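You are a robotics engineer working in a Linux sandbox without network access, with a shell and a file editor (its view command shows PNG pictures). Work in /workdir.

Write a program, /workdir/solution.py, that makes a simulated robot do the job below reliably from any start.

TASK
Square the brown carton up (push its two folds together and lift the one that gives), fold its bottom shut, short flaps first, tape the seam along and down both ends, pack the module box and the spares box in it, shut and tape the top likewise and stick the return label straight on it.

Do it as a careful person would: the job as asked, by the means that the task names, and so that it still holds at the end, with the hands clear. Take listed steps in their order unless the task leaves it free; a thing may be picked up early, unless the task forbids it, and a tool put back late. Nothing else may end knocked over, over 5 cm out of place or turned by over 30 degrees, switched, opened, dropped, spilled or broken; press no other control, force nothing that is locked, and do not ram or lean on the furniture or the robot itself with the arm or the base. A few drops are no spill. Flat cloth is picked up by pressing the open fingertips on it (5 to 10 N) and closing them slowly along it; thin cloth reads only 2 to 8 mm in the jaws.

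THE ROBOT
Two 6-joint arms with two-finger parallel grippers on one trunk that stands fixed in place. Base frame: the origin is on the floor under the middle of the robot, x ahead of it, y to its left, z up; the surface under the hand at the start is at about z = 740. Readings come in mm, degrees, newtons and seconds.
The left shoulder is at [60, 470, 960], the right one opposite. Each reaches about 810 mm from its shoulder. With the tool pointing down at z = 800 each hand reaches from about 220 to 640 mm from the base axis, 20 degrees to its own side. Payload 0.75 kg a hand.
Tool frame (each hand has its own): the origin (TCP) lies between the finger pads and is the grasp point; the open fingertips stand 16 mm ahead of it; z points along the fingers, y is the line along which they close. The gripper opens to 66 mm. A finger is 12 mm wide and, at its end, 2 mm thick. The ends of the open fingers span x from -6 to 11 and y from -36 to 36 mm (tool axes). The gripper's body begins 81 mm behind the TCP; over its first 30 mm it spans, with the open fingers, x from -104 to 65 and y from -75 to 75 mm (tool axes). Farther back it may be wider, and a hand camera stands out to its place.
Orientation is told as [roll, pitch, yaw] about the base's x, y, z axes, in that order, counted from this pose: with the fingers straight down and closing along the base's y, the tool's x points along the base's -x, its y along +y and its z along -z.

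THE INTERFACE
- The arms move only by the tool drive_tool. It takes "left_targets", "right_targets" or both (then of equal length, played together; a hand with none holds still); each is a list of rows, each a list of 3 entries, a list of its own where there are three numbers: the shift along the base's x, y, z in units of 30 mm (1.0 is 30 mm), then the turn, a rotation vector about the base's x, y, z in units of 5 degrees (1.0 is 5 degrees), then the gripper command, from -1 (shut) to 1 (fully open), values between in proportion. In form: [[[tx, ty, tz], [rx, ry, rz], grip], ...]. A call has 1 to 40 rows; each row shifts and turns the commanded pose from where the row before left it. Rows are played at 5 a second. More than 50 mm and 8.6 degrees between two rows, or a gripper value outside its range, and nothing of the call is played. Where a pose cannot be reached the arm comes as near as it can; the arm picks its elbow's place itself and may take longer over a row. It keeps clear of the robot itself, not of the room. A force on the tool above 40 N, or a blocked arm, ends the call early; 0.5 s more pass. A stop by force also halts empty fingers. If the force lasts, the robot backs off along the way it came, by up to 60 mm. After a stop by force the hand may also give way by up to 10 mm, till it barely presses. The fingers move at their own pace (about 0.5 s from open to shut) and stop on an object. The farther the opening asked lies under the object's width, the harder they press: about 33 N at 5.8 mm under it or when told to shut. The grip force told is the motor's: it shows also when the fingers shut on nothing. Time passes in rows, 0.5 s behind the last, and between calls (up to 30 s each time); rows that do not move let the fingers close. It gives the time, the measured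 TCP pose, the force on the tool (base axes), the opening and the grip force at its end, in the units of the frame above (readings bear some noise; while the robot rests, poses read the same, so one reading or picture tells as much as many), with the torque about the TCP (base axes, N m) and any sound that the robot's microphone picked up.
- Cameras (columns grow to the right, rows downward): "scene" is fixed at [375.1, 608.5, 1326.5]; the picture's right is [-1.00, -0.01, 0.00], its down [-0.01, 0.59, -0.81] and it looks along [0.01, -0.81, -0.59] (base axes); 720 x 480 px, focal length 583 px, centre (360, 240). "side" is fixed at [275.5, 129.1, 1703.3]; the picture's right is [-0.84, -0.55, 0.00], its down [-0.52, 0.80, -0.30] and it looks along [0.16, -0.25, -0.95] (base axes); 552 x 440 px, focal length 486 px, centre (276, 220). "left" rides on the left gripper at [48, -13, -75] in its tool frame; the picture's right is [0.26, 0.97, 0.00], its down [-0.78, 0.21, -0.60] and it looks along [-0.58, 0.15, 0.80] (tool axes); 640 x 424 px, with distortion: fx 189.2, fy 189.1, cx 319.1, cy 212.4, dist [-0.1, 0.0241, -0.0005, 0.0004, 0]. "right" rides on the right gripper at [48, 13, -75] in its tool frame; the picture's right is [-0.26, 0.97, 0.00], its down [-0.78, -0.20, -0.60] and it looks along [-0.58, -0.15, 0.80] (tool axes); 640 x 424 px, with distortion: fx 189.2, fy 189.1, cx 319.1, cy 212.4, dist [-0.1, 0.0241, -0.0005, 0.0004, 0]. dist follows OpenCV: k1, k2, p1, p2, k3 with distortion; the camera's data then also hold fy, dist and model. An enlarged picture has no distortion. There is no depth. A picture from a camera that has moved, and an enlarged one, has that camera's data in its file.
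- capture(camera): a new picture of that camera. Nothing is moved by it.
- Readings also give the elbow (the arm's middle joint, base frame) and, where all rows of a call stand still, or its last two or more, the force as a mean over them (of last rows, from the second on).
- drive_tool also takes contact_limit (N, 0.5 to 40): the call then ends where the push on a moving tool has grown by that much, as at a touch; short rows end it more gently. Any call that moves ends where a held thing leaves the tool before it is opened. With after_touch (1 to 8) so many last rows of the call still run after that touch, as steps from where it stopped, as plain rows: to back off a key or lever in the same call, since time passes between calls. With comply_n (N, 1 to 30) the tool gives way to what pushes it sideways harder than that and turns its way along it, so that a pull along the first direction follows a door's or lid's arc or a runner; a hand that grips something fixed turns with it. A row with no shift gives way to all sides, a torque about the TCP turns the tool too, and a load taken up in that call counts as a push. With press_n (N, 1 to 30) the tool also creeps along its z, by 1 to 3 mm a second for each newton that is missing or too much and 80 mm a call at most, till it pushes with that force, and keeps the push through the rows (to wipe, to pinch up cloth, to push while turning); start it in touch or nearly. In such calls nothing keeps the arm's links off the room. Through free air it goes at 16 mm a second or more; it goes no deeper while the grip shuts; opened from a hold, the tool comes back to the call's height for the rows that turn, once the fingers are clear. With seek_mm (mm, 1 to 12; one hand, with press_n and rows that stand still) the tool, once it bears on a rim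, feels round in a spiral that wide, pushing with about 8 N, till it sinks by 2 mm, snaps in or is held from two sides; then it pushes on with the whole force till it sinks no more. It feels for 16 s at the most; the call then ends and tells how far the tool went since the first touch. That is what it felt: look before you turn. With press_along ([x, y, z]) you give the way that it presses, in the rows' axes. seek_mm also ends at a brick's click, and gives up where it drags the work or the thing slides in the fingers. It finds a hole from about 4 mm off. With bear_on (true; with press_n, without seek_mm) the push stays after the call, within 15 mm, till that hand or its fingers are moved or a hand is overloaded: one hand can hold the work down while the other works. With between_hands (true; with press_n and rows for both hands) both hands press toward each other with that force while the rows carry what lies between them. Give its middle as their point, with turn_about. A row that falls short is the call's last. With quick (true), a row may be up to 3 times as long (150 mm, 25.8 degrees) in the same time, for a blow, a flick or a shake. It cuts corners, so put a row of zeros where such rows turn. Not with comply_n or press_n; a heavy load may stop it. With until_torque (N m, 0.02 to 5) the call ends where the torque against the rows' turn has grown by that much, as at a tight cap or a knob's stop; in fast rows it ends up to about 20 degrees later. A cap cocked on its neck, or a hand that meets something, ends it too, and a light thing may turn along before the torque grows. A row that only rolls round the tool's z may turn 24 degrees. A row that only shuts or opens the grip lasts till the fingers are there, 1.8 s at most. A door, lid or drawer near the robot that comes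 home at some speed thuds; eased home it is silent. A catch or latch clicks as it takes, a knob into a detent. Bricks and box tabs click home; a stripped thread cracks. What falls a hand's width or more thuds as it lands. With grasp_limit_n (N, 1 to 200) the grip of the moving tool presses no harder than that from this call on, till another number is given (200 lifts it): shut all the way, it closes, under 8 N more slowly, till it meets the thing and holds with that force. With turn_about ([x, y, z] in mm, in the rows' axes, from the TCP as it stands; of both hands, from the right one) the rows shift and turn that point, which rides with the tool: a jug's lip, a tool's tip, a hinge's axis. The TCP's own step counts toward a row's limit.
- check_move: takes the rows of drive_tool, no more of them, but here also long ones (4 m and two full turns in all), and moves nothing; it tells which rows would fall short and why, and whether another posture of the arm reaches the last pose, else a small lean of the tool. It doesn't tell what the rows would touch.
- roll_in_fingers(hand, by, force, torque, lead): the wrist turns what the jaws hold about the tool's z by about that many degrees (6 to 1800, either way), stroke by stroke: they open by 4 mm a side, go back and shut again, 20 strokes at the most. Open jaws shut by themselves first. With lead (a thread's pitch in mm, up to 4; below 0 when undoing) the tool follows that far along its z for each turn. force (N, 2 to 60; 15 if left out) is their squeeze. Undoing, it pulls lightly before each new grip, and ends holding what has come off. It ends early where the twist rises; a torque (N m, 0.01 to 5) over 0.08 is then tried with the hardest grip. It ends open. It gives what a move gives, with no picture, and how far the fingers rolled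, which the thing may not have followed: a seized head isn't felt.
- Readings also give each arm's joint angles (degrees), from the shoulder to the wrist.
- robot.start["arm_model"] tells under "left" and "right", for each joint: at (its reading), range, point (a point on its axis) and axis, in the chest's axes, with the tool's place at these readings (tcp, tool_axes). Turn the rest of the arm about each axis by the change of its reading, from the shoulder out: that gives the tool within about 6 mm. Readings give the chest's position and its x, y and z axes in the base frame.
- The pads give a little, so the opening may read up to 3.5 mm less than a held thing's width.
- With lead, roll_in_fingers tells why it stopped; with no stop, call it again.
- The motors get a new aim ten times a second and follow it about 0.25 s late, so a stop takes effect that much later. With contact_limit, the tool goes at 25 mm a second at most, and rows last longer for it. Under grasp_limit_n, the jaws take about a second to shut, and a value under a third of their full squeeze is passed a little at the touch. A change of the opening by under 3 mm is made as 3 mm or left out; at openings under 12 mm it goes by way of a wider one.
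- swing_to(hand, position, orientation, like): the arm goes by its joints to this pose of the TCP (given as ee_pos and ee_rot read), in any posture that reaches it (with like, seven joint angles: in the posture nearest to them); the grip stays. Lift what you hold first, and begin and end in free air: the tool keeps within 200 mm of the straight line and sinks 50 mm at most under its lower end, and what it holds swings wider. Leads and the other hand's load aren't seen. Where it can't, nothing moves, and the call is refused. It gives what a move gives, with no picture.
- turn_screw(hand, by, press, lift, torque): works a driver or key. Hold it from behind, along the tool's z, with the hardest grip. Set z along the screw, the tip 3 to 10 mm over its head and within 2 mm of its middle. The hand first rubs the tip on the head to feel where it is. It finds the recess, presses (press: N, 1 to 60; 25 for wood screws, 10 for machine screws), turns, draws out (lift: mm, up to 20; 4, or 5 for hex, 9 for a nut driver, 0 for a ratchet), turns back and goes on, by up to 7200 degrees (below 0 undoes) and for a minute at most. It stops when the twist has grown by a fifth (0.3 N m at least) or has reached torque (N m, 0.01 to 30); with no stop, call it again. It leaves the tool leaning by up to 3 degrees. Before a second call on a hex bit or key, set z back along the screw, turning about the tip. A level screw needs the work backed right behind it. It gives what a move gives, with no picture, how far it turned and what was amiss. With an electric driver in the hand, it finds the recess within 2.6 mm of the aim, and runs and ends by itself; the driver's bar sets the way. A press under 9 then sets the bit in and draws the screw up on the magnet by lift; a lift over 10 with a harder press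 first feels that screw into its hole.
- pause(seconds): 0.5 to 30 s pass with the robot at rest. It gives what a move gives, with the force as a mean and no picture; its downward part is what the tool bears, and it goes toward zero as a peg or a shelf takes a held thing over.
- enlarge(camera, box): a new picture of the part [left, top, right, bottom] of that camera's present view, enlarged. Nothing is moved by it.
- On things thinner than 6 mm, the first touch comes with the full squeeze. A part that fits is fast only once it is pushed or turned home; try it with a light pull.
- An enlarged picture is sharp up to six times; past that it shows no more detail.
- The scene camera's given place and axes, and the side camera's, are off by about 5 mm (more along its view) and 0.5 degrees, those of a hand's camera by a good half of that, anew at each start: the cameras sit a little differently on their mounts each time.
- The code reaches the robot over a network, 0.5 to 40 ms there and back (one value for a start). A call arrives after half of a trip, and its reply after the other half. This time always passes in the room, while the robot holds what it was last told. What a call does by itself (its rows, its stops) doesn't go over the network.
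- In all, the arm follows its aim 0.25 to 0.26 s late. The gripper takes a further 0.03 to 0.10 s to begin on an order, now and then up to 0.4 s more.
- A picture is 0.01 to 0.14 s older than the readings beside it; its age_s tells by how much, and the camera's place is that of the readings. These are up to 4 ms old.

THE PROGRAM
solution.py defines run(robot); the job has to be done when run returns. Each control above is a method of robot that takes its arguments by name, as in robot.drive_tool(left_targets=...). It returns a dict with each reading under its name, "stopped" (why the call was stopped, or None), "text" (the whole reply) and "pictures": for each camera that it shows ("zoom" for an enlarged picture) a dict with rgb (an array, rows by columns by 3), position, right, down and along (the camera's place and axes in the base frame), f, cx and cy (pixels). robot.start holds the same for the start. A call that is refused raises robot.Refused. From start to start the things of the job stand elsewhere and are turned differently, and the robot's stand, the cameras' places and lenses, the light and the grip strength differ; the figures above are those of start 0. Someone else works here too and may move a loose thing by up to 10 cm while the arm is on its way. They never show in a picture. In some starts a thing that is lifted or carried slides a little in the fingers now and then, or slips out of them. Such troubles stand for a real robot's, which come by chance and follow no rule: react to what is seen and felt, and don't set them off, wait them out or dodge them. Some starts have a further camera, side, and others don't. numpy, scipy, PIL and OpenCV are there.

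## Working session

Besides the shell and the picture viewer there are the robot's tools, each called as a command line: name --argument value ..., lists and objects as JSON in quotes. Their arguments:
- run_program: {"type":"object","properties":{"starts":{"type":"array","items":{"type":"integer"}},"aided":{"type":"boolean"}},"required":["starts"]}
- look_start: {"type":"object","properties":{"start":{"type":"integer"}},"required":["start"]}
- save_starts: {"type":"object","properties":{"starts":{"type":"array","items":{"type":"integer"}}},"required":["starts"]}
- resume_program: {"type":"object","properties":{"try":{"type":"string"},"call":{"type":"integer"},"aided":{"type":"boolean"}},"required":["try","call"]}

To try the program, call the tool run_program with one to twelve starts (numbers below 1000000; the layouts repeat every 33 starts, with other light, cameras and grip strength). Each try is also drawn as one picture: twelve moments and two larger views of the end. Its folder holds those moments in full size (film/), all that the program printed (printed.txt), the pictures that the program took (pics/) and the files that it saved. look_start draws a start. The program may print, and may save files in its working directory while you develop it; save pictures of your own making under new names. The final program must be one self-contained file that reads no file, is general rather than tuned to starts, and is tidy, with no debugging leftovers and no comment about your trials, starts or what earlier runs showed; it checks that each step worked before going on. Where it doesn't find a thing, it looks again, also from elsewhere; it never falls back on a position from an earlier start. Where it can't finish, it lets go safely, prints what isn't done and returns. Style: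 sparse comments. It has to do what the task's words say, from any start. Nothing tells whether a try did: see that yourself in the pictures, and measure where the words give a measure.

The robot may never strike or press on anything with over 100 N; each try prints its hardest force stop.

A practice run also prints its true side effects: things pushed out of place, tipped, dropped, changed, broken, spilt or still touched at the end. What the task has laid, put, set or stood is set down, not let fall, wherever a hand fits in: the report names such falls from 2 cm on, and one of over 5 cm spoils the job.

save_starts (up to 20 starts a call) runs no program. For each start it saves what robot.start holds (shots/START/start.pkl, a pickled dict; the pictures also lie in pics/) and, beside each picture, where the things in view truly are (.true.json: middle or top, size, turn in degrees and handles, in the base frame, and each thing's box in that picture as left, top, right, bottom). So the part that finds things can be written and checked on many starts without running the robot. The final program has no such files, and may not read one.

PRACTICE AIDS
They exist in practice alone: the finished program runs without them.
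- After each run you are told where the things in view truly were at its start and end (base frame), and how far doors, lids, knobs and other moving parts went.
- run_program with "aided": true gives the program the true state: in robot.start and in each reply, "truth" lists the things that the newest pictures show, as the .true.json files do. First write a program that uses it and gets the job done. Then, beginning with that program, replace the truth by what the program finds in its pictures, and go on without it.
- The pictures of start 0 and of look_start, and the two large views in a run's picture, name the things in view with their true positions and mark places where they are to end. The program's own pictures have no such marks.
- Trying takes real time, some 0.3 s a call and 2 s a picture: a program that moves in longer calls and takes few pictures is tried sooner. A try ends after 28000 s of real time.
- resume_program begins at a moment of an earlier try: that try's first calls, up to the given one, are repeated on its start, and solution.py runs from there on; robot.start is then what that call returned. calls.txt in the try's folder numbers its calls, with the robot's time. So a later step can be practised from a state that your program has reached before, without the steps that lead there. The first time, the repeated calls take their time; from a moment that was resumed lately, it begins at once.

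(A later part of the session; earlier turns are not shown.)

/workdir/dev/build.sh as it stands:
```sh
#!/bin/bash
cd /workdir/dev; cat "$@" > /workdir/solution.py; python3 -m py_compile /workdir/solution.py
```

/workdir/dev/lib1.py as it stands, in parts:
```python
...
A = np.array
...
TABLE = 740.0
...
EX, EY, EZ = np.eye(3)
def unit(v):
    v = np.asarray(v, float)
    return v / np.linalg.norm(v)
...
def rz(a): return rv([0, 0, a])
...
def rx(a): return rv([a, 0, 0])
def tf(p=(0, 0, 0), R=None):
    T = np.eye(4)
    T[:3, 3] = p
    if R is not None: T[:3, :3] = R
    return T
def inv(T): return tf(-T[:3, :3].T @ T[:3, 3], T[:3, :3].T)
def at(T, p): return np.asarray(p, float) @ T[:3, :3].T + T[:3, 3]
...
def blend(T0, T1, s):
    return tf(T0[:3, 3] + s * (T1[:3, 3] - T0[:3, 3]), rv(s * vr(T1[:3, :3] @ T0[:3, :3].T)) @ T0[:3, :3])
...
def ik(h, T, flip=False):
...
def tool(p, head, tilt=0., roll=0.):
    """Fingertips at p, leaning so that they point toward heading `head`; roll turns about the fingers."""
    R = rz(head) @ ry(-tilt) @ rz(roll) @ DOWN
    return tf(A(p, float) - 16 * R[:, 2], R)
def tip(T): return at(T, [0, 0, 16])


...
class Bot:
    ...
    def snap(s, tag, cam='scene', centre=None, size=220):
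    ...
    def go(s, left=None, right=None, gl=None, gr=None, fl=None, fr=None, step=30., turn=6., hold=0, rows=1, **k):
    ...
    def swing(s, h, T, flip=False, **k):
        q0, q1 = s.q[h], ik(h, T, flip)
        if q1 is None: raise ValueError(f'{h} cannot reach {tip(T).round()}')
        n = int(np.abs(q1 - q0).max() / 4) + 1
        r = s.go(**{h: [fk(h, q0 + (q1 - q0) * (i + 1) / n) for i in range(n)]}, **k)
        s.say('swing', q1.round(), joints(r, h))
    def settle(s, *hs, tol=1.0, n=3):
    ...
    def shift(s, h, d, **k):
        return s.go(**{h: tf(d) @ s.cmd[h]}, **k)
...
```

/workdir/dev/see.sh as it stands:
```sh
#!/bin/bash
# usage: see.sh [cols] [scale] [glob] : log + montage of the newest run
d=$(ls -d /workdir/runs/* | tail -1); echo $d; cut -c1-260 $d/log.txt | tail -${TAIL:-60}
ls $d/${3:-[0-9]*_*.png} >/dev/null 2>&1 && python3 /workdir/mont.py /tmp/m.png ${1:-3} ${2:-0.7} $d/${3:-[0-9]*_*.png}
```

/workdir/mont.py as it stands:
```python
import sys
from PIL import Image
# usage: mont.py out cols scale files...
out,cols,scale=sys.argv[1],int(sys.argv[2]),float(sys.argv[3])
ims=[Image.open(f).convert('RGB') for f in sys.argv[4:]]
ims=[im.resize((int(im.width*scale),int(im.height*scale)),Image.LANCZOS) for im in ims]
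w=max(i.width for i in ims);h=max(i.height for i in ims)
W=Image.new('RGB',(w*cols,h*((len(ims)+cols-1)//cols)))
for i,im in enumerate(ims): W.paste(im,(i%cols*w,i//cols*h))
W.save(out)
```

```bash
cd /workdir/dev; ./see.sh 4 0.6 | sed 's/blue tape gun[^t]*t[0-9]*//; s/ [a-z]t=-\?0//g'
```

```text
/workdir/runs/036_start28
[39] TRUE C[ 362 -146  742] y-91 t0 bb=0 fb=0 lb=0 lw=94 rb=-0 rw=94
[39] [ 362. -145.  740.] [360.09951787  14.89506173 822.21318542] [ 358.94518561 -245.77711866  874.8905913 ]
[40] l [364 29 923] e[ 1 4 -7] 1d F[ 1 -1 -6] w0.0
[41] l [ 362 -113 920] e[-0 2 -0] 1d F[-6 8 1] w0.0
[41] swing [ 61.  39.  64.   9.  40. -14.] [ 60.9  37.6  66.    9.1  37.8 -15.8]
[42] l [ 363 -122 895] e[ 1 3 -0] 0d F[-7 13 2] w65.8
[43] l [ 363 -124 895] e[ 1 1 -0] 0d F[-7 13 1] w65.8
[44] l [ 363 -126 892] e[ 1 -1 6] 1d F[ 1 -1 6] w65.8
[45] l [ 363 -125 891] e[1 0 5] 1d F[-0 2 22] w65.8
[46] TRUE C[ 362 -145  742] y-91 t0 bb=0  fb=0 lb=0 lw=94 rb=-0 rw=94
[47] r [ 359 -295 917] e[ 0 -2 0] 0d F[ 1 1 -7] w22.0
[48] l [ 363 -133 891] e[1 2 5] 1d F[-4 11 18] w65.8
[49] TRUE C[ 362 -145  742] y-91 t0 bb=0  fb=0 lb=0 lw=91 rb=-0 rw=91
[50] r [ 275 -321 842] e[ 1 -1 2] 0d F[4 0 2] w0.0
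[50] swing [ -4.   6. 168. -67. -55.   7.] [ -3.6   5.3 167.5 -70.3 -55.3   7.3]
[51] r [ 274 -277 804] e[ -0 -17 14] 0d F[-3 -3 7] w0.0 right hand out of reach, approached as far as the arm can: row 3 (row 3: the arm would meet the robot's body; short by 19.0 mm and 0.0 degrees)
[52] r [ 274 -277 804] e[ 0 -17 14] 0d F[-1 -2 7] w0.0 right hand out of reach, approached as far as the arm can: row 1 (row 1: the arm would meet the robot's body; short by 22.0 mm and 1.0 degrees)
[53] r [ 274 -277 804] e[ 0 -17 14] 0d F[-1 -1 7] w0.0 right hand out of reach, approached as far as the arm can: row 1 (row 1: the arm would meet the robot's body; short by 23.0 mm and 1.0 degrees)
[54] r [ 275 -277 803] e[ 1 -17 13] 0d F[-2 -2 6] w0.0 right hand out of reach, approached as far as the arm can: row 1 (row 1: the arm would meet the robot's body; short by 23.0 mm and 0.0 degrees)
[55] TRUE C[ 362 -145  742] y-91 t0 bb=0 fb=0 lb=0 lw=91 rb=-0 rw=91
[56] r [ 292 -239 797] e[ 1 -29  7] 2d F[ -5 -14 -13] w0.0
[57] TRUE C[ 362 -145  742] y-91 t0 bb=0 fb=0 lb=0 lw=91 rb=20 rw=91
[58] r [ 287 -239 800] e[14 13 10] 13d F[ 1 -0 -1] w0.0 right hand out of reach, approached as far as the arm can: row 3 (row 3: the arm would meet the robot's body; short by 6.0 mm and 2.0 degrees)
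[59] TRUE C[ 362 -145  742] y-91 t0 bb=0 fb=0 lb=0 lw=90 rb=18 rw=90
[60] r [ 322 -183 805] e[ 9 19 15] 12d F[-11 -11  7] w0.0
[61] TRUE C[ 377 -143  742] y-88 t0 bb=6 fb=0 lb=0 lw=92 rb=82 rw=92
[62] r [ 293 -205 798] e[20 46 8] 23d F[ 1 4 -8] w0.0 right hand out of reach, approached as far as the arm can: row 9 (row 9: the arm would meet the robot's body; short by 6.0 mm and 2.0 degrees)
[63] TRUE C[ 377 -143  742] y-88 t0 bb=2 fb=0 lb=0 lw=92 rb=48 rw=92
[64] r [ 298 -252 823] e[23 47 13] 23d F[ 2  3 -10] w0.0
[64] LIMIT right [ 276. -221.  916.] [ 49. -20. 159.   2. -16.  -1.]
[65] r [ 301 -149 924] e[24 46 12] 22d F[-1 -8 1] w0.0
[66] r [ 292 -148 901] e[23 46 11] 23d F[ 1 -0 4] w0.0
[67] TRUE C[ 377 -143  742] y-88 t0 bb=2 fb=0 lb=0 lw=92 rb=41 rw=92
[68] r [ 292 -147 894] e[23 47 13] 23d F[1 2 6] w0.0
[69] TRUE C[ 377 -143  742] y-88 t0 bb=3 fb=0 lb=0 lw=92 rb=41 rw=92
[70] r [ 293 -144 892] e[23 51 19] 22d F[-0 2 9] w0.0
[71] TRUE C[ 377 -143  742] y-88 t0 bb=6 fb=0 lb=0 lw=92 rb=41 rw=92
[72] r [ 296 -139 892] e[22 55 30] 21d F[-4 -7 23] w0.0
[73] TRUE C[ 377 -143  742] y-88 t0 bb=6 fb=0 lb=0 lw=92 rb=41 rw=92
[74] r [ 307 -132 894] e[26 63 40] 22d F[-5 -5 28] w0.0
[75] TRUE C[ 377 -144  742] y-88 t0 bb=6 fb=0 lb=0 lw=92 rb=41 rw=92
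```

```bash
cd /workdir/dev; cat > lay.py <<'E'
import json,glob,numpy as np,cv2
def lay(s):
    t={}
    for f in glob.glob(f'/workdir/shots/{s}/pics/*.true.json'): t.update({x['name']:x for x in json.load(open(f))['things']})
    return t
if __name__=='__main__':
    ims=[]
    for s in range(33):
        t=lay(s); im=np.full((150,270,3),255,np.uint8)
        P=lambda p:np.c_[(500-np.array(p)[:,1])*.2,(850-np.array(p)[:,0])*.2].astype(np.int32)
        def rect(c,yaw,x0,x1,y0,y1,col):
            a=np.radians(yaw);R=np.array([[np.cos(a),-np.sin(a)],[np.sin(a),np.cos(a)]])
            cv2.fillPoly(im,[P(np.array([[x0,y0],[x1,y0],[x1,y1],[x0,y1]])@R.T+c[:2])],col)
        for x in (200,300,400,500,600): cv2.line(im,(0,int((850-x)*.2)),(270,int((850-x)*.2)),(225,225,225))
        for y in (0,-470,470): cv2.line(im,(int((500-y)*.2),0),(int((500-y)*.2),150),(225,225,225))
        for n,x in t.items():
            if n=='brown carton': rect(x['centre'],x['yaw'],-103,243,-119,119,(90,140,190))
            elif 'carton' not in n and 'size' in x and 'label'!=n[-5:]:
                col={'module box':(180,140,230),'spares box':(60,160,60),'label feeder':(50,50,50),'blue tape gun':(220,120,30),'leaflet':(170,170,170)}.get(n,(0,0,255))
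                rect(x['centre'],x['yaw'],-x['size'][0]/2,x['size'][0]/2,-x['size'][1]/2,x['size'][1]/2,col)
        cv2.putText(im,str(s),(2,14),0,.5,(0,0,0)); cv2.rectangle(im,(0,0),(269,149),(0,0,0)); ims.append(im)
    ims+=[ims[0]*0]*2
    cv2.imwrite('/tmp/m.png',np.vstack([np.hstack(ims[i:i+5]) for i in range(0,35,5)]))
E
python3 lay.py
```

```text
(no output)
```

View /tmp/m.png

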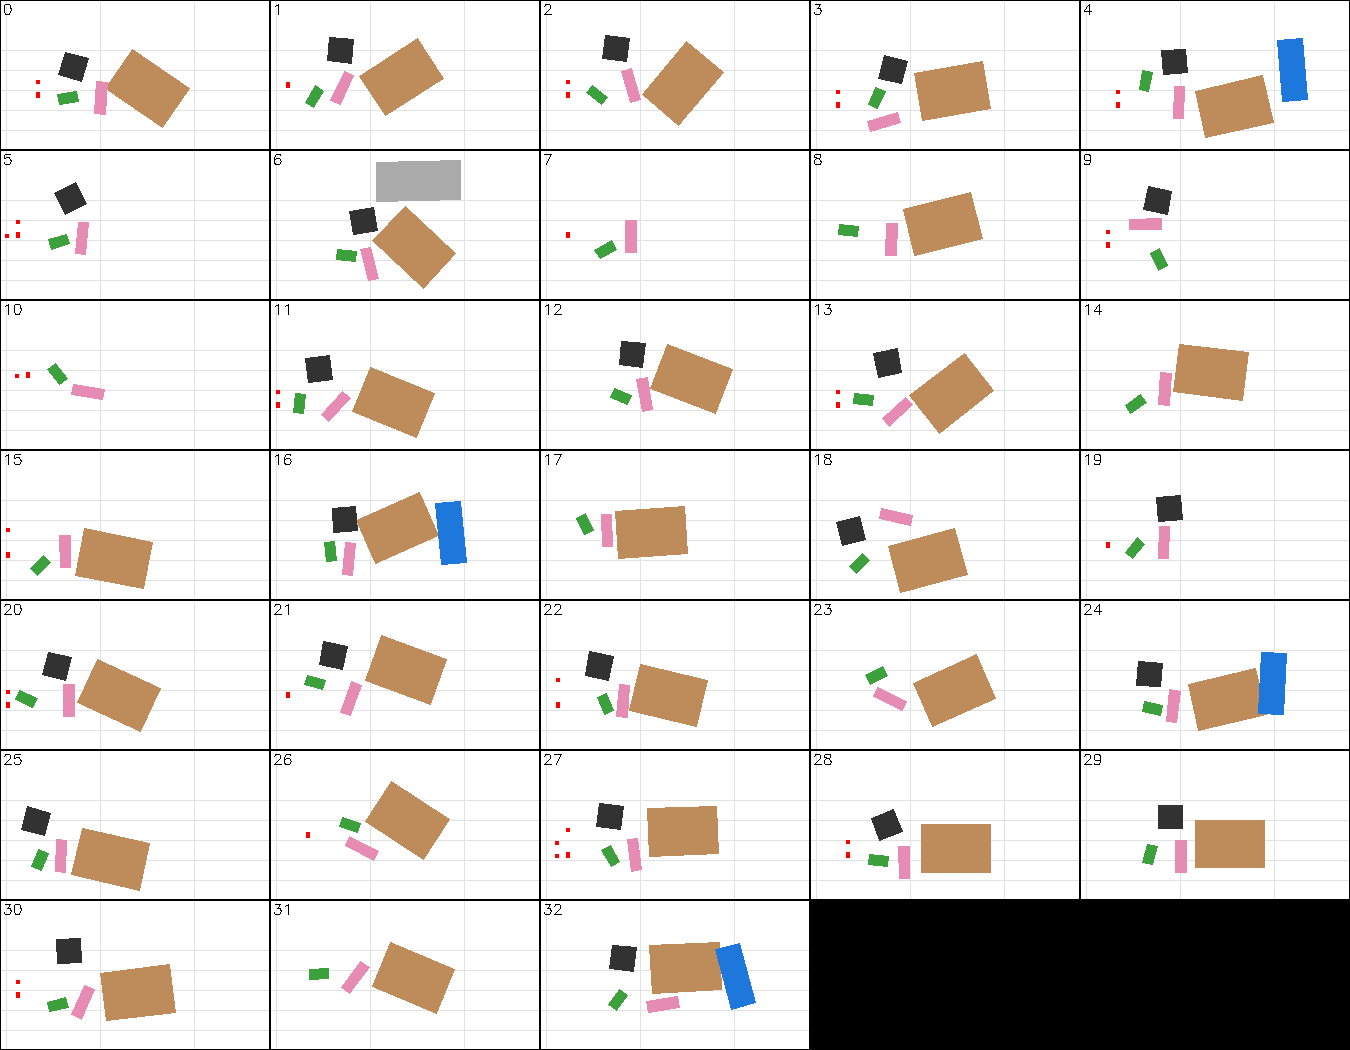

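```bash
cd /workdir/dev; cat > geo.py <<'E'

def sd(a): return np.sin(np.radians(a))
def cd(a): return np.cos(np.radians(a))
def grid(x, y, z, step=9.):
    g = [np.linspace(a, b, int(np.ceil((b - a) / step)) + 1) for a, b in (x, y, z)]
    P = np.stack(np.meshgrid(*g), -1).reshape(-1, 3)
    return P[((P == P.min(0)) | (P == P.max(0))).sum(1) >= 1]
BODY = np.vstack([grid((-18, 18), (-73, 73), (-110, -78), 12), grid((30, 65), (-30, 30), (-110, -65), 15), grid((-104, -18), (-24, 24), (-140, -95), 16), grid((-30, 30), (-30, 30), (-230, -110), 30)])
def fingers(w, first=0):
    return A([[x, s * (w / 2 + t), z] for z in np.arange(16 - first, -70, -8.) for s in (-1, 1) for t in (0, 2 + 0.445 * min(16 - z, 70)) for x in (-3 - (16 - z) * .15, 9 + (16 - z) * .1)])
def gap(P, T, half):
    """Signed distance of points to a box."""
    d = np.abs(at(inv(T), P)) - half
    return np.linalg.norm(np.maximum(d, 0), axis=-1) + np.minimum(d.max(-1), 0)
def panels(C, a=90., **f):
    """Walls and flaps of the carton lying on its front wall; C is the middle of that wall's outer face."""
    out = {}
    c = [A([-100, 0, 3.5]), A([100, 0, 3.5])]; c += [c[1] + 140 * A([cd(a), 0, sd(a)]), c[0] + 140 * A([cd(a), 0, sd(a)])]
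    for i, n in enumerate('frbl'):
        p, q = c[i], c[(i + 1) % 4]; u = unit(q - p); m = np.cross(u, EY); L = np.linalg.norm(q - p); H = 44 if i % 2 else 48
        W = C @ tf((p + q) / 2 - 1.75 * m, np.column_stack([u, EY, m]))
        out[n + 'w'] = (W, A([L / 2, H, 1.75]))
        for e, s in (('b', -1), ('t', 1)):
            out[n + e] = (W @ tf([0, s * H, 0], rx(s * f.get(n + e, 0))) @ tf([0, s * 36, 0]), A([L / 2 - 3, 36, 1.75]))
    return out
def worst(P, boxes):
    return min((round(float(gap(P, *v).min())), n) for n, v in boxes.items())
E
cat > /tmp/a.py <<'E'
exec(open('/workdir/dev/lib1.py').read()); exec(open('/workdir/dev/geo.py').read())
C = tf([362, -145, 740], rz(-90.8))
for tilt,roll,h1,z in ((58,0,35,40),(65,0,45,50),(65,45,45,50),(65,-45,45,50),(70,-45,35,55),(70,45,35,55),(70,-60,35,60),(70,60,35,60)):
  print(tilt,roll,h1,z)
  for a in (0,45,90,110,125):
    r=45 if a<95 else 38
    T=tool(at(C, [101.75 - r * sd(a) + 5 * cd(a), -44 - r * cd(a) - 5 * sd(a), z]), 85 +(h1-85) * np.clip(a, 0, 120) / 120, tilt, roll)
    pn=panels(C,90,rb=a); print('  ',a,worst(at(T,BODY),pn),worst(at(T,fingers(0,16)),pn),round(at(T,BODY)[:,2].min()-740),at(T,[0,0,-200]).round(),ik('right',T,True).round())
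E
python3 /tmp/a.py
```

```text
58 0 35 40
   0 (59, 'rb') (13, 'rb') 28 [ 256. -433.  894.] [ 11.  29. 151. -75. -58.   1.]
   45 (23, 'bb') (10, 'rb') 28 [ 208. -385.  894.] [ 30.  29. 156. -35. -62.  -4.]
   90 (4, 'bb') (4, 'rb') 28 [ 188. -336.  894.] [ 46.  29. 153.  -1. -60.  -0.]
   110 (2, 'bb') (1, 'rb') 28 [ 183. -325.  894.] [ 50.  29. 152.  10. -59.   0.]
   125 (-1, 'bb') (-2, 'rb') 28 [ 185. -317.  894.] [ 51.  29. 151.  16. -58.  -0.]
65 0 45 50
   0 (74, 'rb') (15, 'rb') 25 [ 254. -446.  881.] [  7.  32. 151. -76. -66.  -3.]
   45 (38, 'bb') (10, 'rb') 25 [ 215. -401.  881.] [ 24.  33. 155. -44. -71.  -7.]
   90 (10, 'bb') (3, 'rb') 25 [ 200. -361.  881.] [ 38.  33. 154. -16. -72.  -2.]
   110 (10, 'bb') (-2, 'rb') 25 [ 195. -355.  881.] [ 40.  33. 154.  -8. -72.  -1.]
   125 (9, 'bb') (-1, 'rb') 25 [ 196. -351.  881.] [ 41.  33. 153.  -4. -71.  -0.]
65 45 45 50
   0 (64, 'rb') (14, 'rb') 23 [ 254. -446.  881.] [  7.  32. 151. -76. -66. -48.]
   45 (38, 'bb') (11, 'rb') 23 [ 215. -401.  881.] [ 24.  33. 155. -44. -71. -52.]
   90 (7, 'bb') (0, 'rb') 23 [ 200. -361.  881.] [ 38.  33. 154. -16. -72. -47.]
   110 (4, 'bb') (1, 'rb') 23 [ 195. -355.  881.] [ 40.  33. 154.  -8. -72. -46.]
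   125 (3, 'bb') (-2, 'rw') 23 [ 196. -351.  881.] [ 41.  33. 153.  -4. -71. -45.]
65 -45 45 50
   0 (61, 'rb') (13, 'rb') 23 [ 254. -446.  881.] [  7.  32. 151. -76. -66.  42.]
   45 (24, 'bb') (13, 'rb') 23 [ 215. -401.  881.] [ 24.  33. 155. -44. -71.  38.]
   90 (1, 'bb') (4, 'rb') 23 [ 200. -361.  881.] [ 38.  33. 154. -16. -72.  43.]
   110 (-1, 'bb') (-1, 'rb') 23 [ 195. -355.  881.] [ 40.  33. 154.  -8. -72.  44.]
   125 (-1, 'bb') (-1, 'rw') 23 [ 196. -351.  881.] [ 41.  33. 153.  -4. -71.  45.]
70 -45 35 55
   0 (69, 'rb') (15, 'rb') 20 [ 254. -453.  869.] [  5.  36. 150. -78. -71.  39.]
   45 (31, 'bb') (14, 'rb') 20 [ 200. -403.  869.] [ 26.  38. 157. -38. -82.  35.]
   90 (2, 'bb') (6, 'rb') 20 [ 175. -351.  869.] [ 46.  37. 155.  -1. -82.  45.]
   110 (0, 'bb') (2, 'rb') 20 [ 168. -337.  869.] [ 51.  37. 154.  11. -81.  47.]
   125 (0, 'bb') (-2, 'rb') 20 [ 168. -329.  869.] [ 52.  37. 153.  17. -79.  48.]
70 45 35 55
   0 (73, 'rb') (15, 'rb') 20 [ 254. -453.  869.] [  5.  36. 150. -78. -71. -51.]
   45 (45, 'bb') (12, 'rb') 20 [ 200. -403.  869.] [ 26.  38. 157. -38. -82. -55.]
   90 (7, 'bb') (3, 'rb') 20 [ 175. -351.  869.] [ 46.  37. 155.  -1. -82. -45.]
   110 (3, 'bb') (-1, 'rb') 20 [ 168. -337.  869.] [ 51.  37. 154.  11. -81. -43.]
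   125 (2, 'bb') (-1, 'rw') 20 [ 168. -329.  869.] [ 52.  37. 153.  17. -79. -42.]
70 -60 35 60
   0 (68, 'rb') (15, 'rb') 24 [ 254. -453.  874.] [  5.  35. 150. -78. -71.  55.]
   45 (29, 'bb') (14, 'rb') 24 [ 200. -403.  874.] [ 26.  37. 157. -38. -81.  51.]
   90 (-2, 'bb') (8, 'rb') 24 [ 175. -351.  874.] [ 46.  36. 155.  -1. -81.  60.]
   110 (-2, 'bb') (4, 'rb') 24 [ 168. -337.  874.] [ 51.  36. 154.  11. -80.  62.]
   125 (-2, 'bb') (0, 'rb') 24 [ 168. -329.  874.] [ 52.  35. 153.  17. -78.  63.]
70 60 35 60
   0 (71, 'rb') (15, 'rb') 24 [ 254. -453.  874.] [  5.  35. 150. -78. -71. -65.]
   45 (44, 'bb') (11, 'rb') 24 [ 200. -403.  874.] [ 26.  37. 157. -38. -81. -69.]
   90 (13, 'bb') (2, 'rb') 24 [ 175. -351.  874.] [ 46.  36. 155.  -1. -81. -60.]
   110 (6, 'bb') (-2, 'rb') 24 [ 168. -337.  874.] [ 51.  36. 154.  11. -80. -58.]
   125 (1, 'bb') (0, 'rb') 24 [ 168. -329.  874.] [ 52.  35. 153.  17. -78. -57.]
```

```bash
cd /workdir/dev; cat > job0.py <<'E'

def see(b, C=None, tag='a'):
    b.snap(tag, 'side', centre=at(b.memo['C'] if C is None else C, [30, 0, 60]), size=260)
def true_lying(b):
    """Frame on the bench under the front wall, from whichever walls are in view."""
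    see(b); t = b.now
    a = [t[n]['now'] for n in ('brown carton left wall', 'brown carton right wall') if n in t][0]
    w = t['brown carton back wall']; ey = -A(w['axis']); ey[2] = 0
    ey = unit(ey); ex = np.cross(ey, EZ)
    p = A(w['centre']) - 140 * cd(a) * ex
    if 'brown carton' in t: p = A(t['brown carton']['centre'])
    C = tf([p[0], p[1], TABLE], np.column_stack([ex, ey, EZ])); b.memo['C'] = C
    return C, a
def yaw_of(C): return np.degrees(np.arctan2(C[1, 0], C[0, 0]))
def drag(b, C, G):
    L = lambda C, z: tool(at(C, [-30, 0, z]), yaw_of(C) + 20, 30, 0)
    R = lambda C, z: tool(at(C, [170, 0, z]), yaw_of(C) + 170, 15, 0)
    b.go(left=L(C, 120), right=R(C, 120), gl=-1, gr=-1)
    b.go(left=L(C, 22), right=R(C, 25)); b.go(left=L(C, 9), right=R(C, 12), step=6)
    b.go(fl=-7 * EZ, fr=-7 * EZ, rows=2)
    way = [blend(C, G, s) for s in np.linspace(0, 1, 6)[1:]]
    b.go(left=[L(c, 9) for c in way], right=[R(c, 12) for c in way], step=12, hold=1)
    b.go(left=L(G, 100), right=R(G, 100), fl=0 * EZ, fr=0 * EZ)
corner = lambda a: A([100 + 140 * cd(a), 3.5 + 140 * sd(a)])
def pop(b, C):
    ex = C[:3, 0]; y = yaw_of(C)
    L = lambda x, z, t=30: tool(at(C, [x, 0, z]), y, t, 90)
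    R = lambda x, z, t=35: tool(at(C, [x, 0, z]), y + 180, t, -90)
    b.go(left=L(-125, 100), right=R(265, 100), gl=-1, gr=-1)
    b.go(left=L(-108, 20), right=R(255, 25)); b.settle('left', 'right')
    b.go(left=L(-108, 0), right=R(250, 8.5), step=4, hold=1)
    b.go(fl=-8 * EZ, rows=3, hold=1)
    b.go(right=R(242, 8.5), step=4, hold=1); b.settle('right', tol=0.7)
    b.go(right=R(236, 8.5), step=4, hold=1)
    b.go(fl=6 * ex - 8 * EZ, fr=-6 * ex, rows=5, hold=1)
    b.go(right=R(233, 26), step=4, hold=1)
    for f in (12, 16, 20, 23, 26, 29, 32):
        b.go(fl=f * .7 * ex - 8 * EZ, fr=-f * ex, rows=3, hold=2)
        C, a = true_lying(b)
        if a > 5: break
    def notch(a, up):
        p = corner(a) + 2 * A([cd(a / 2), sd(a / 2)])
        return R(p[0], p[1] + up, 35 + min(a, 40) * 15 / 40)
    def toward(a, f):
        d = unit(corner(a) - [-100, 3.5]); return -f * (d[0] * ex + d[1] * EZ)
    b.go(right=[notch(a, 6) for a in (15, 20)], fr=toward(20, 8), fl=5 * ex - 8 * EZ, step=8)
    b.go(right=[notch(a, 3) for a in range(25, 71, 5)], fr=toward(60, 3), fl=2 * ex - 6 * EZ, step=10, hold=1); see(b)
    b.go(right=[tf(0.3 * (70 - a) * ex) @ notch(a, 0) for a in range(65, 19, -5)], fr=0 * EZ, fl=-6 * EZ, step=12)
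    b.shift('right', 25 * ex, gr=1)
def square(b):
    C, a0 = true_lying(b); ex = C[:3, 0]; y = yaw_of(C)
    L = lambda x, z, t=30: tool(at(C, [x, 0, z]), y, t, 90)
    def vee(a, s, out=0):
        t = np.interp(a, [50, 90], [52, 35])
        u = max(a, 90 - t)
        p = corner(a) - s * A([cd(u), sd(u)]) + (3.5 + out) * A([sd(u), -cd(u)]) + 33 * A([-cd(t), sd(t)])
        return tool(at(C, [p[0], 0, p[1]]), y + 180, t, -90)
    b.go(right=[vee(a0, -10, 12), vee(a0, 22, 10)], step=10)
    xl = at(inv(C), tip(b.cmd['left']))[0]
    b.go(right=[vee(a, 22) for a in np.linspace(a0, 60, 8)], step=12)
    b.go(right=[vee(a, 24) for a in np.linspace(65, 90, 6)], left=[L(xl, 0, t) for t in np.linspace(30, 43, 6)], step=10, hold=1)
    C, a = true_lying(b)
    b.go(right=vee(90, 35), step=5); b.go(fr=-14 * EZ, rows=4, hold=1); see(b)
    b.go(left=[L(-115, 8, 43), L(-125, 20, 40), L(-170, 110, 40)], fl=0 * EZ)
def wedge(b):
    C, a = true_lying(b); ex = C[:3, 0]; y = yaw_of(C)
    b.shift('right', 140 * cd(a) * -ex, step=3, hold=1); C, a = true_lying(b)
    def F(a, z=45):
        r = np.interp(a, [80, 120], [52, 40])
        return tool(at(C, [-101.75 + r * sd(a) - 5 * cd(a), -44 - r * cd(a) - 5 * sd(a), z]), y + np.interp(a, [0, 120], [20, 50]), 62, 0)
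    b.swing('left', tf([0, 50, 40]) @ F(-10), True); b.go(left=F(-10)); b.settle('left')
    for lo, hi in ((0, 60), (70, 90), (100, 125)):
        b.go(left=[F(a) for a in np.linspace(lo, hi, 5)], step=10, hold=1); see(b)
E
cat > t_a.py <<'E'

def main(b):
    b.memo['C'] = tf([359, -160, 740], rz(-90))
    C, a = true_lying(b)
    drag(b, C, tf([400, -160, 740], rz(-90)))
    C, a = true_lying(b)
    pop(b, C); square(b); wedge(b)
E
sed -i 's/^    b.snap(tag, .side.*/&/' job0.py; ./build.sh lib1.py geo.py job0.py t_a.py; python3 dry.py 28
```

```text
[49] swing [ 63.  27. 128. -11. -37.   5.] [ 63.43218751  26.80610155 128.6816763   -9.94129627 -38.96697958   3.48813054]
dry ok
```

```bash
cd /workdir; ls; ls dev; wc -l dev/*.py; cat dev/job0.py; cat dev/t_a.py
```

```text
__pycache__
dev
mont.py
pics
runs
shots
solution.py
start0
an_cal.py
an_cal2.py
an_cal3.py
an_col.py
an_id.py
an_id2.py
an_id3.py
an_k.py
build.sh
dbg.py
dry.py
geo.py
gun0.py
job0.py
lay.py
lib0.py
lib1.py
rect.py
resume.py
see.sh
state.py
t_a.py
t_cal.py
t_g.py
t_g2.py
t_id.py
t_k.py
t_sq.py
t_sq2.py
t_sq3.py
t_sq4.py
t_sq5.py
t_sq6.py
vis0.py
   36 dev/an_cal.py
   32 dev/an_cal2.py
   21 dev/an_cal3.py
   36 dev/an_col.py
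   24 dev/an_id.py
   20 dev/an_id2.py
   27 dev/an_id3.py
    9 dev/an_k.py
   13 dev/dbg.py
   30 dev/dry.py
   27 dev/geo.py
   22 dev/gun0.py
   73 dev/job0.py
   23 dev/lay.py
  214 dev/lib0.py
  260 dev/lib1.py
   16 dev/rect.py
    9 dev/resume.py
    4 dev/state.py
    7 dev/t_a.py
   23 dev/t_cal.py
   11 dev/t_g.py
   16 dev/t_g2.py
   18 dev/t_id.py
   12 dev/t_k.py
   25 dev/t_sq.py
   31 dev/t_sq2.py
   27 dev/t_sq3.py
   29 dev/t_sq4.py
   26 dev/t_sq5.py
   38 dev/t_sq6.py
  132 dev/vis0.py
 1291 total

def see(b, C=None, tag='a'):
    b.snap(tag, 'side', centre=at(b.memo['C'] if C is None else C, [30, 0, 60]), size=260)
def true_lying(b):
    """Frame on the bench under the front wall, from whichever walls are in view."""
    see(b); t = b.now
    a = [t[n]['now'] for n in ('brown carton left wall', 'brown carton right wall') if n in t][0]
    w = t['brown carton back wall']; ey = -A(w['axis']); ey[2] = 0
    ey = unit(ey); ex = np.cross(ey, EZ)
    p = A(w['centre']) - 140 * cd(a) * ex
    if 'brown carton' in t: p = A(t['brown carton']['centre'])
    C = tf([p[0], p[1], TABLE], np.column_stack([ex, ey, EZ])); b.memo['C'] = C
    return C, a
def yaw_of(C): return np.degrees(np.arctan2(C[1, 0], C[0, 0]))
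def drag(b, C, G):
    L = lambda C, z: tool(at(C, [-30, 0, z]), yaw_of(C) + 20, 30, 0)
    R = lambda C, z: tool(at(C, [170, 0, z]), yaw_of(C) + 170, 15, 0)
    b.go(left=L(C, 120), right=R(C, 120), gl=-1, gr=-1)
    b.go(left=L(C, 22), right=R(C, 25)); b.go(left=L(C, 9), right=R(C, 12), step=6)
    b.go(fl=-7 * EZ, fr=-7 * EZ, rows=2)
    way = [blend(C, G, s) for s in np.linspace(0, 1, 6)[1:]]
    b.go(left=[L(c, 9) for c in way], right=[R(c, 12) for c in way], step=12, hold=1)
    b.go(left=L(G, 100), right=R(G, 100), fl=0 * EZ, fr=0 * EZ)
corner = lambda a: A([100 + 140 * cd(a), 3.5 + 140 * sd(a)])
def pop(b, C):
    ex = C[:3, 0]; y = yaw_of(C)
    L = lambda x, z, t=30: tool(at(C, [x, 0, z]), y, t, 90)
    R = lambda x, z, t=35: tool(at(C, [x, 0, z]), y + 180, t, -90)
    b.go(left=L(-125, 100), right=R(265, 100), gl=-1, gr=-1)
    b.go(left=L(-108, 20), right=R(255, 25)); b.settle('left', 'right')
    b.go(left=L(-108, 0), right=R(250, 8.5), step=4, hold=1)
    b.go(fl=-8 * EZ, rows=3, hold=1)
    b.go(right=R(242, 8.5), step=4, hold=1); b.settle('right', tol=0.7)
    b.go(right=R(236, 8.5), step=4, hold=1)
    b.go(fl=6 * ex - 8 * EZ, fr=-6 * ex, rows=5, hold=1)
    b.go(right=R(233, 26), step=4, hold=1)
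    for f in (12, 16, 20, 23, 26, 29, 32):
        b.go(fl=f * .7 * ex - 8 * EZ, fr=-f * ex, rows=3, hold=2)
        C, a = true_lying(b)
        if a > 5: break
    def notch(a, up):
        p = corner(a) + 2 * A([cd(a / 2), sd(a / 2)])
        return R(p[0], p[1] + up, 35 + min(a, 40) * 15 / 40)
    def toward(a, f):
        d = unit(corner(a) - [-100, 3.5]); return -f * (d[0] * ex + d[1] * EZ)
    b.go(right=[notch(a, 6) for a in (15, 20)], fr=toward(20, 8), fl=5 * ex - 8 * EZ, step=8)
    b.go(right=[notch(a, 3) for a in range(25, 71, 5)], fr=toward(60, 3), fl=2 * ex - 6 * EZ, step=10, hold=1); see(b)
    b.go(right=[tf(0.3 * (70 - a) * ex) @ notch(a, 0) for a in range(65, 19, -5)], fr=0 * EZ, fl=-6 * EZ, step=12)
    b.shift('right', 25 * ex, gr=1)
def square(b):
    C, a0 = true_lying(b); ex = C[:3, 0]; y = yaw_of(C)
    L = lambda x, z, t=30: tool(at(C, [x, 0, z]), y, t, 90)
    def vee(a, s, out=0):
        t = np.interp(a, [50, 90], [52, 35])
        u = max(a, 90 - t)
        p = corner(a) - s * A([cd(u), sd(u)]) + (3.5 + out) * A([sd(u), -cd(u)]) + 33 * A([-cd(t), sd(t)])
        return tool(at(C, [p[0], 0, p[1]]), y + 180, t, -90)
    b.go(right=[vee(a0, -10, 12), vee(a0, 22, 10)], step=10)
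    xl = at(inv(C), tip(b.cmd['left']))[0]
    b.go(right=[vee(a, 22) for a in np.linspace(a0, 60, 8)], step=12)
    b.go(right=[vee(a, 24) for a in np.linspace(65, 90, 6)], left=[L(xl, 0, t) for t in np.linspace(30, 43, 6)], step=10, hold=1)
    C, a = true_lying(b)
    b.go(right=vee(90, 35), step=5); b.go(fr=-14 * EZ, rows=4, hold=1); see(b)
    b.go(left=[L(-115, 8, 43), L(-125, 20, 40), L(-170, 110, 40)], fl=0 * EZ)
def wedge(b):
    C, a = true_lying(b); ex = C[:3, 0]; y = yaw_of(C)
    b.shift('right', 140 * cd(a) * -ex, step=3, hold=1); C, a = true_lying(b)
    def F(a, z=45):
        r = np.interp(a, [80, 120], [52, 40])
        return tool(at(C, [-101.75 + r * sd(a) - 5 * cd(a), -44 - r * cd(a) - 5 * sd(a), z]), y + np.interp(a, [0, 120], [20, 50]), 62, 0)
    b.swing('left', tf([0, 50, 40]) @ F(-10), True); b.go(left=F(-10)); b.settle('left')
    for lo, hi in ((0, 60), (70, 90), (100, 125)):
        b.go(left=[F(a) for a in np.linspace(lo, hi, 5)], step=10, hold=1); see(b)

def main(b):
    b.memo['C'] = tf([359, -160, 740], rz(-90))
    C, a = true_lying(b)
    drag(b, C, tf([400, -160, 740], rz(-90)))
    C, a = true_lying(b)
    pop(b, C); square(b); wedge(b)
```

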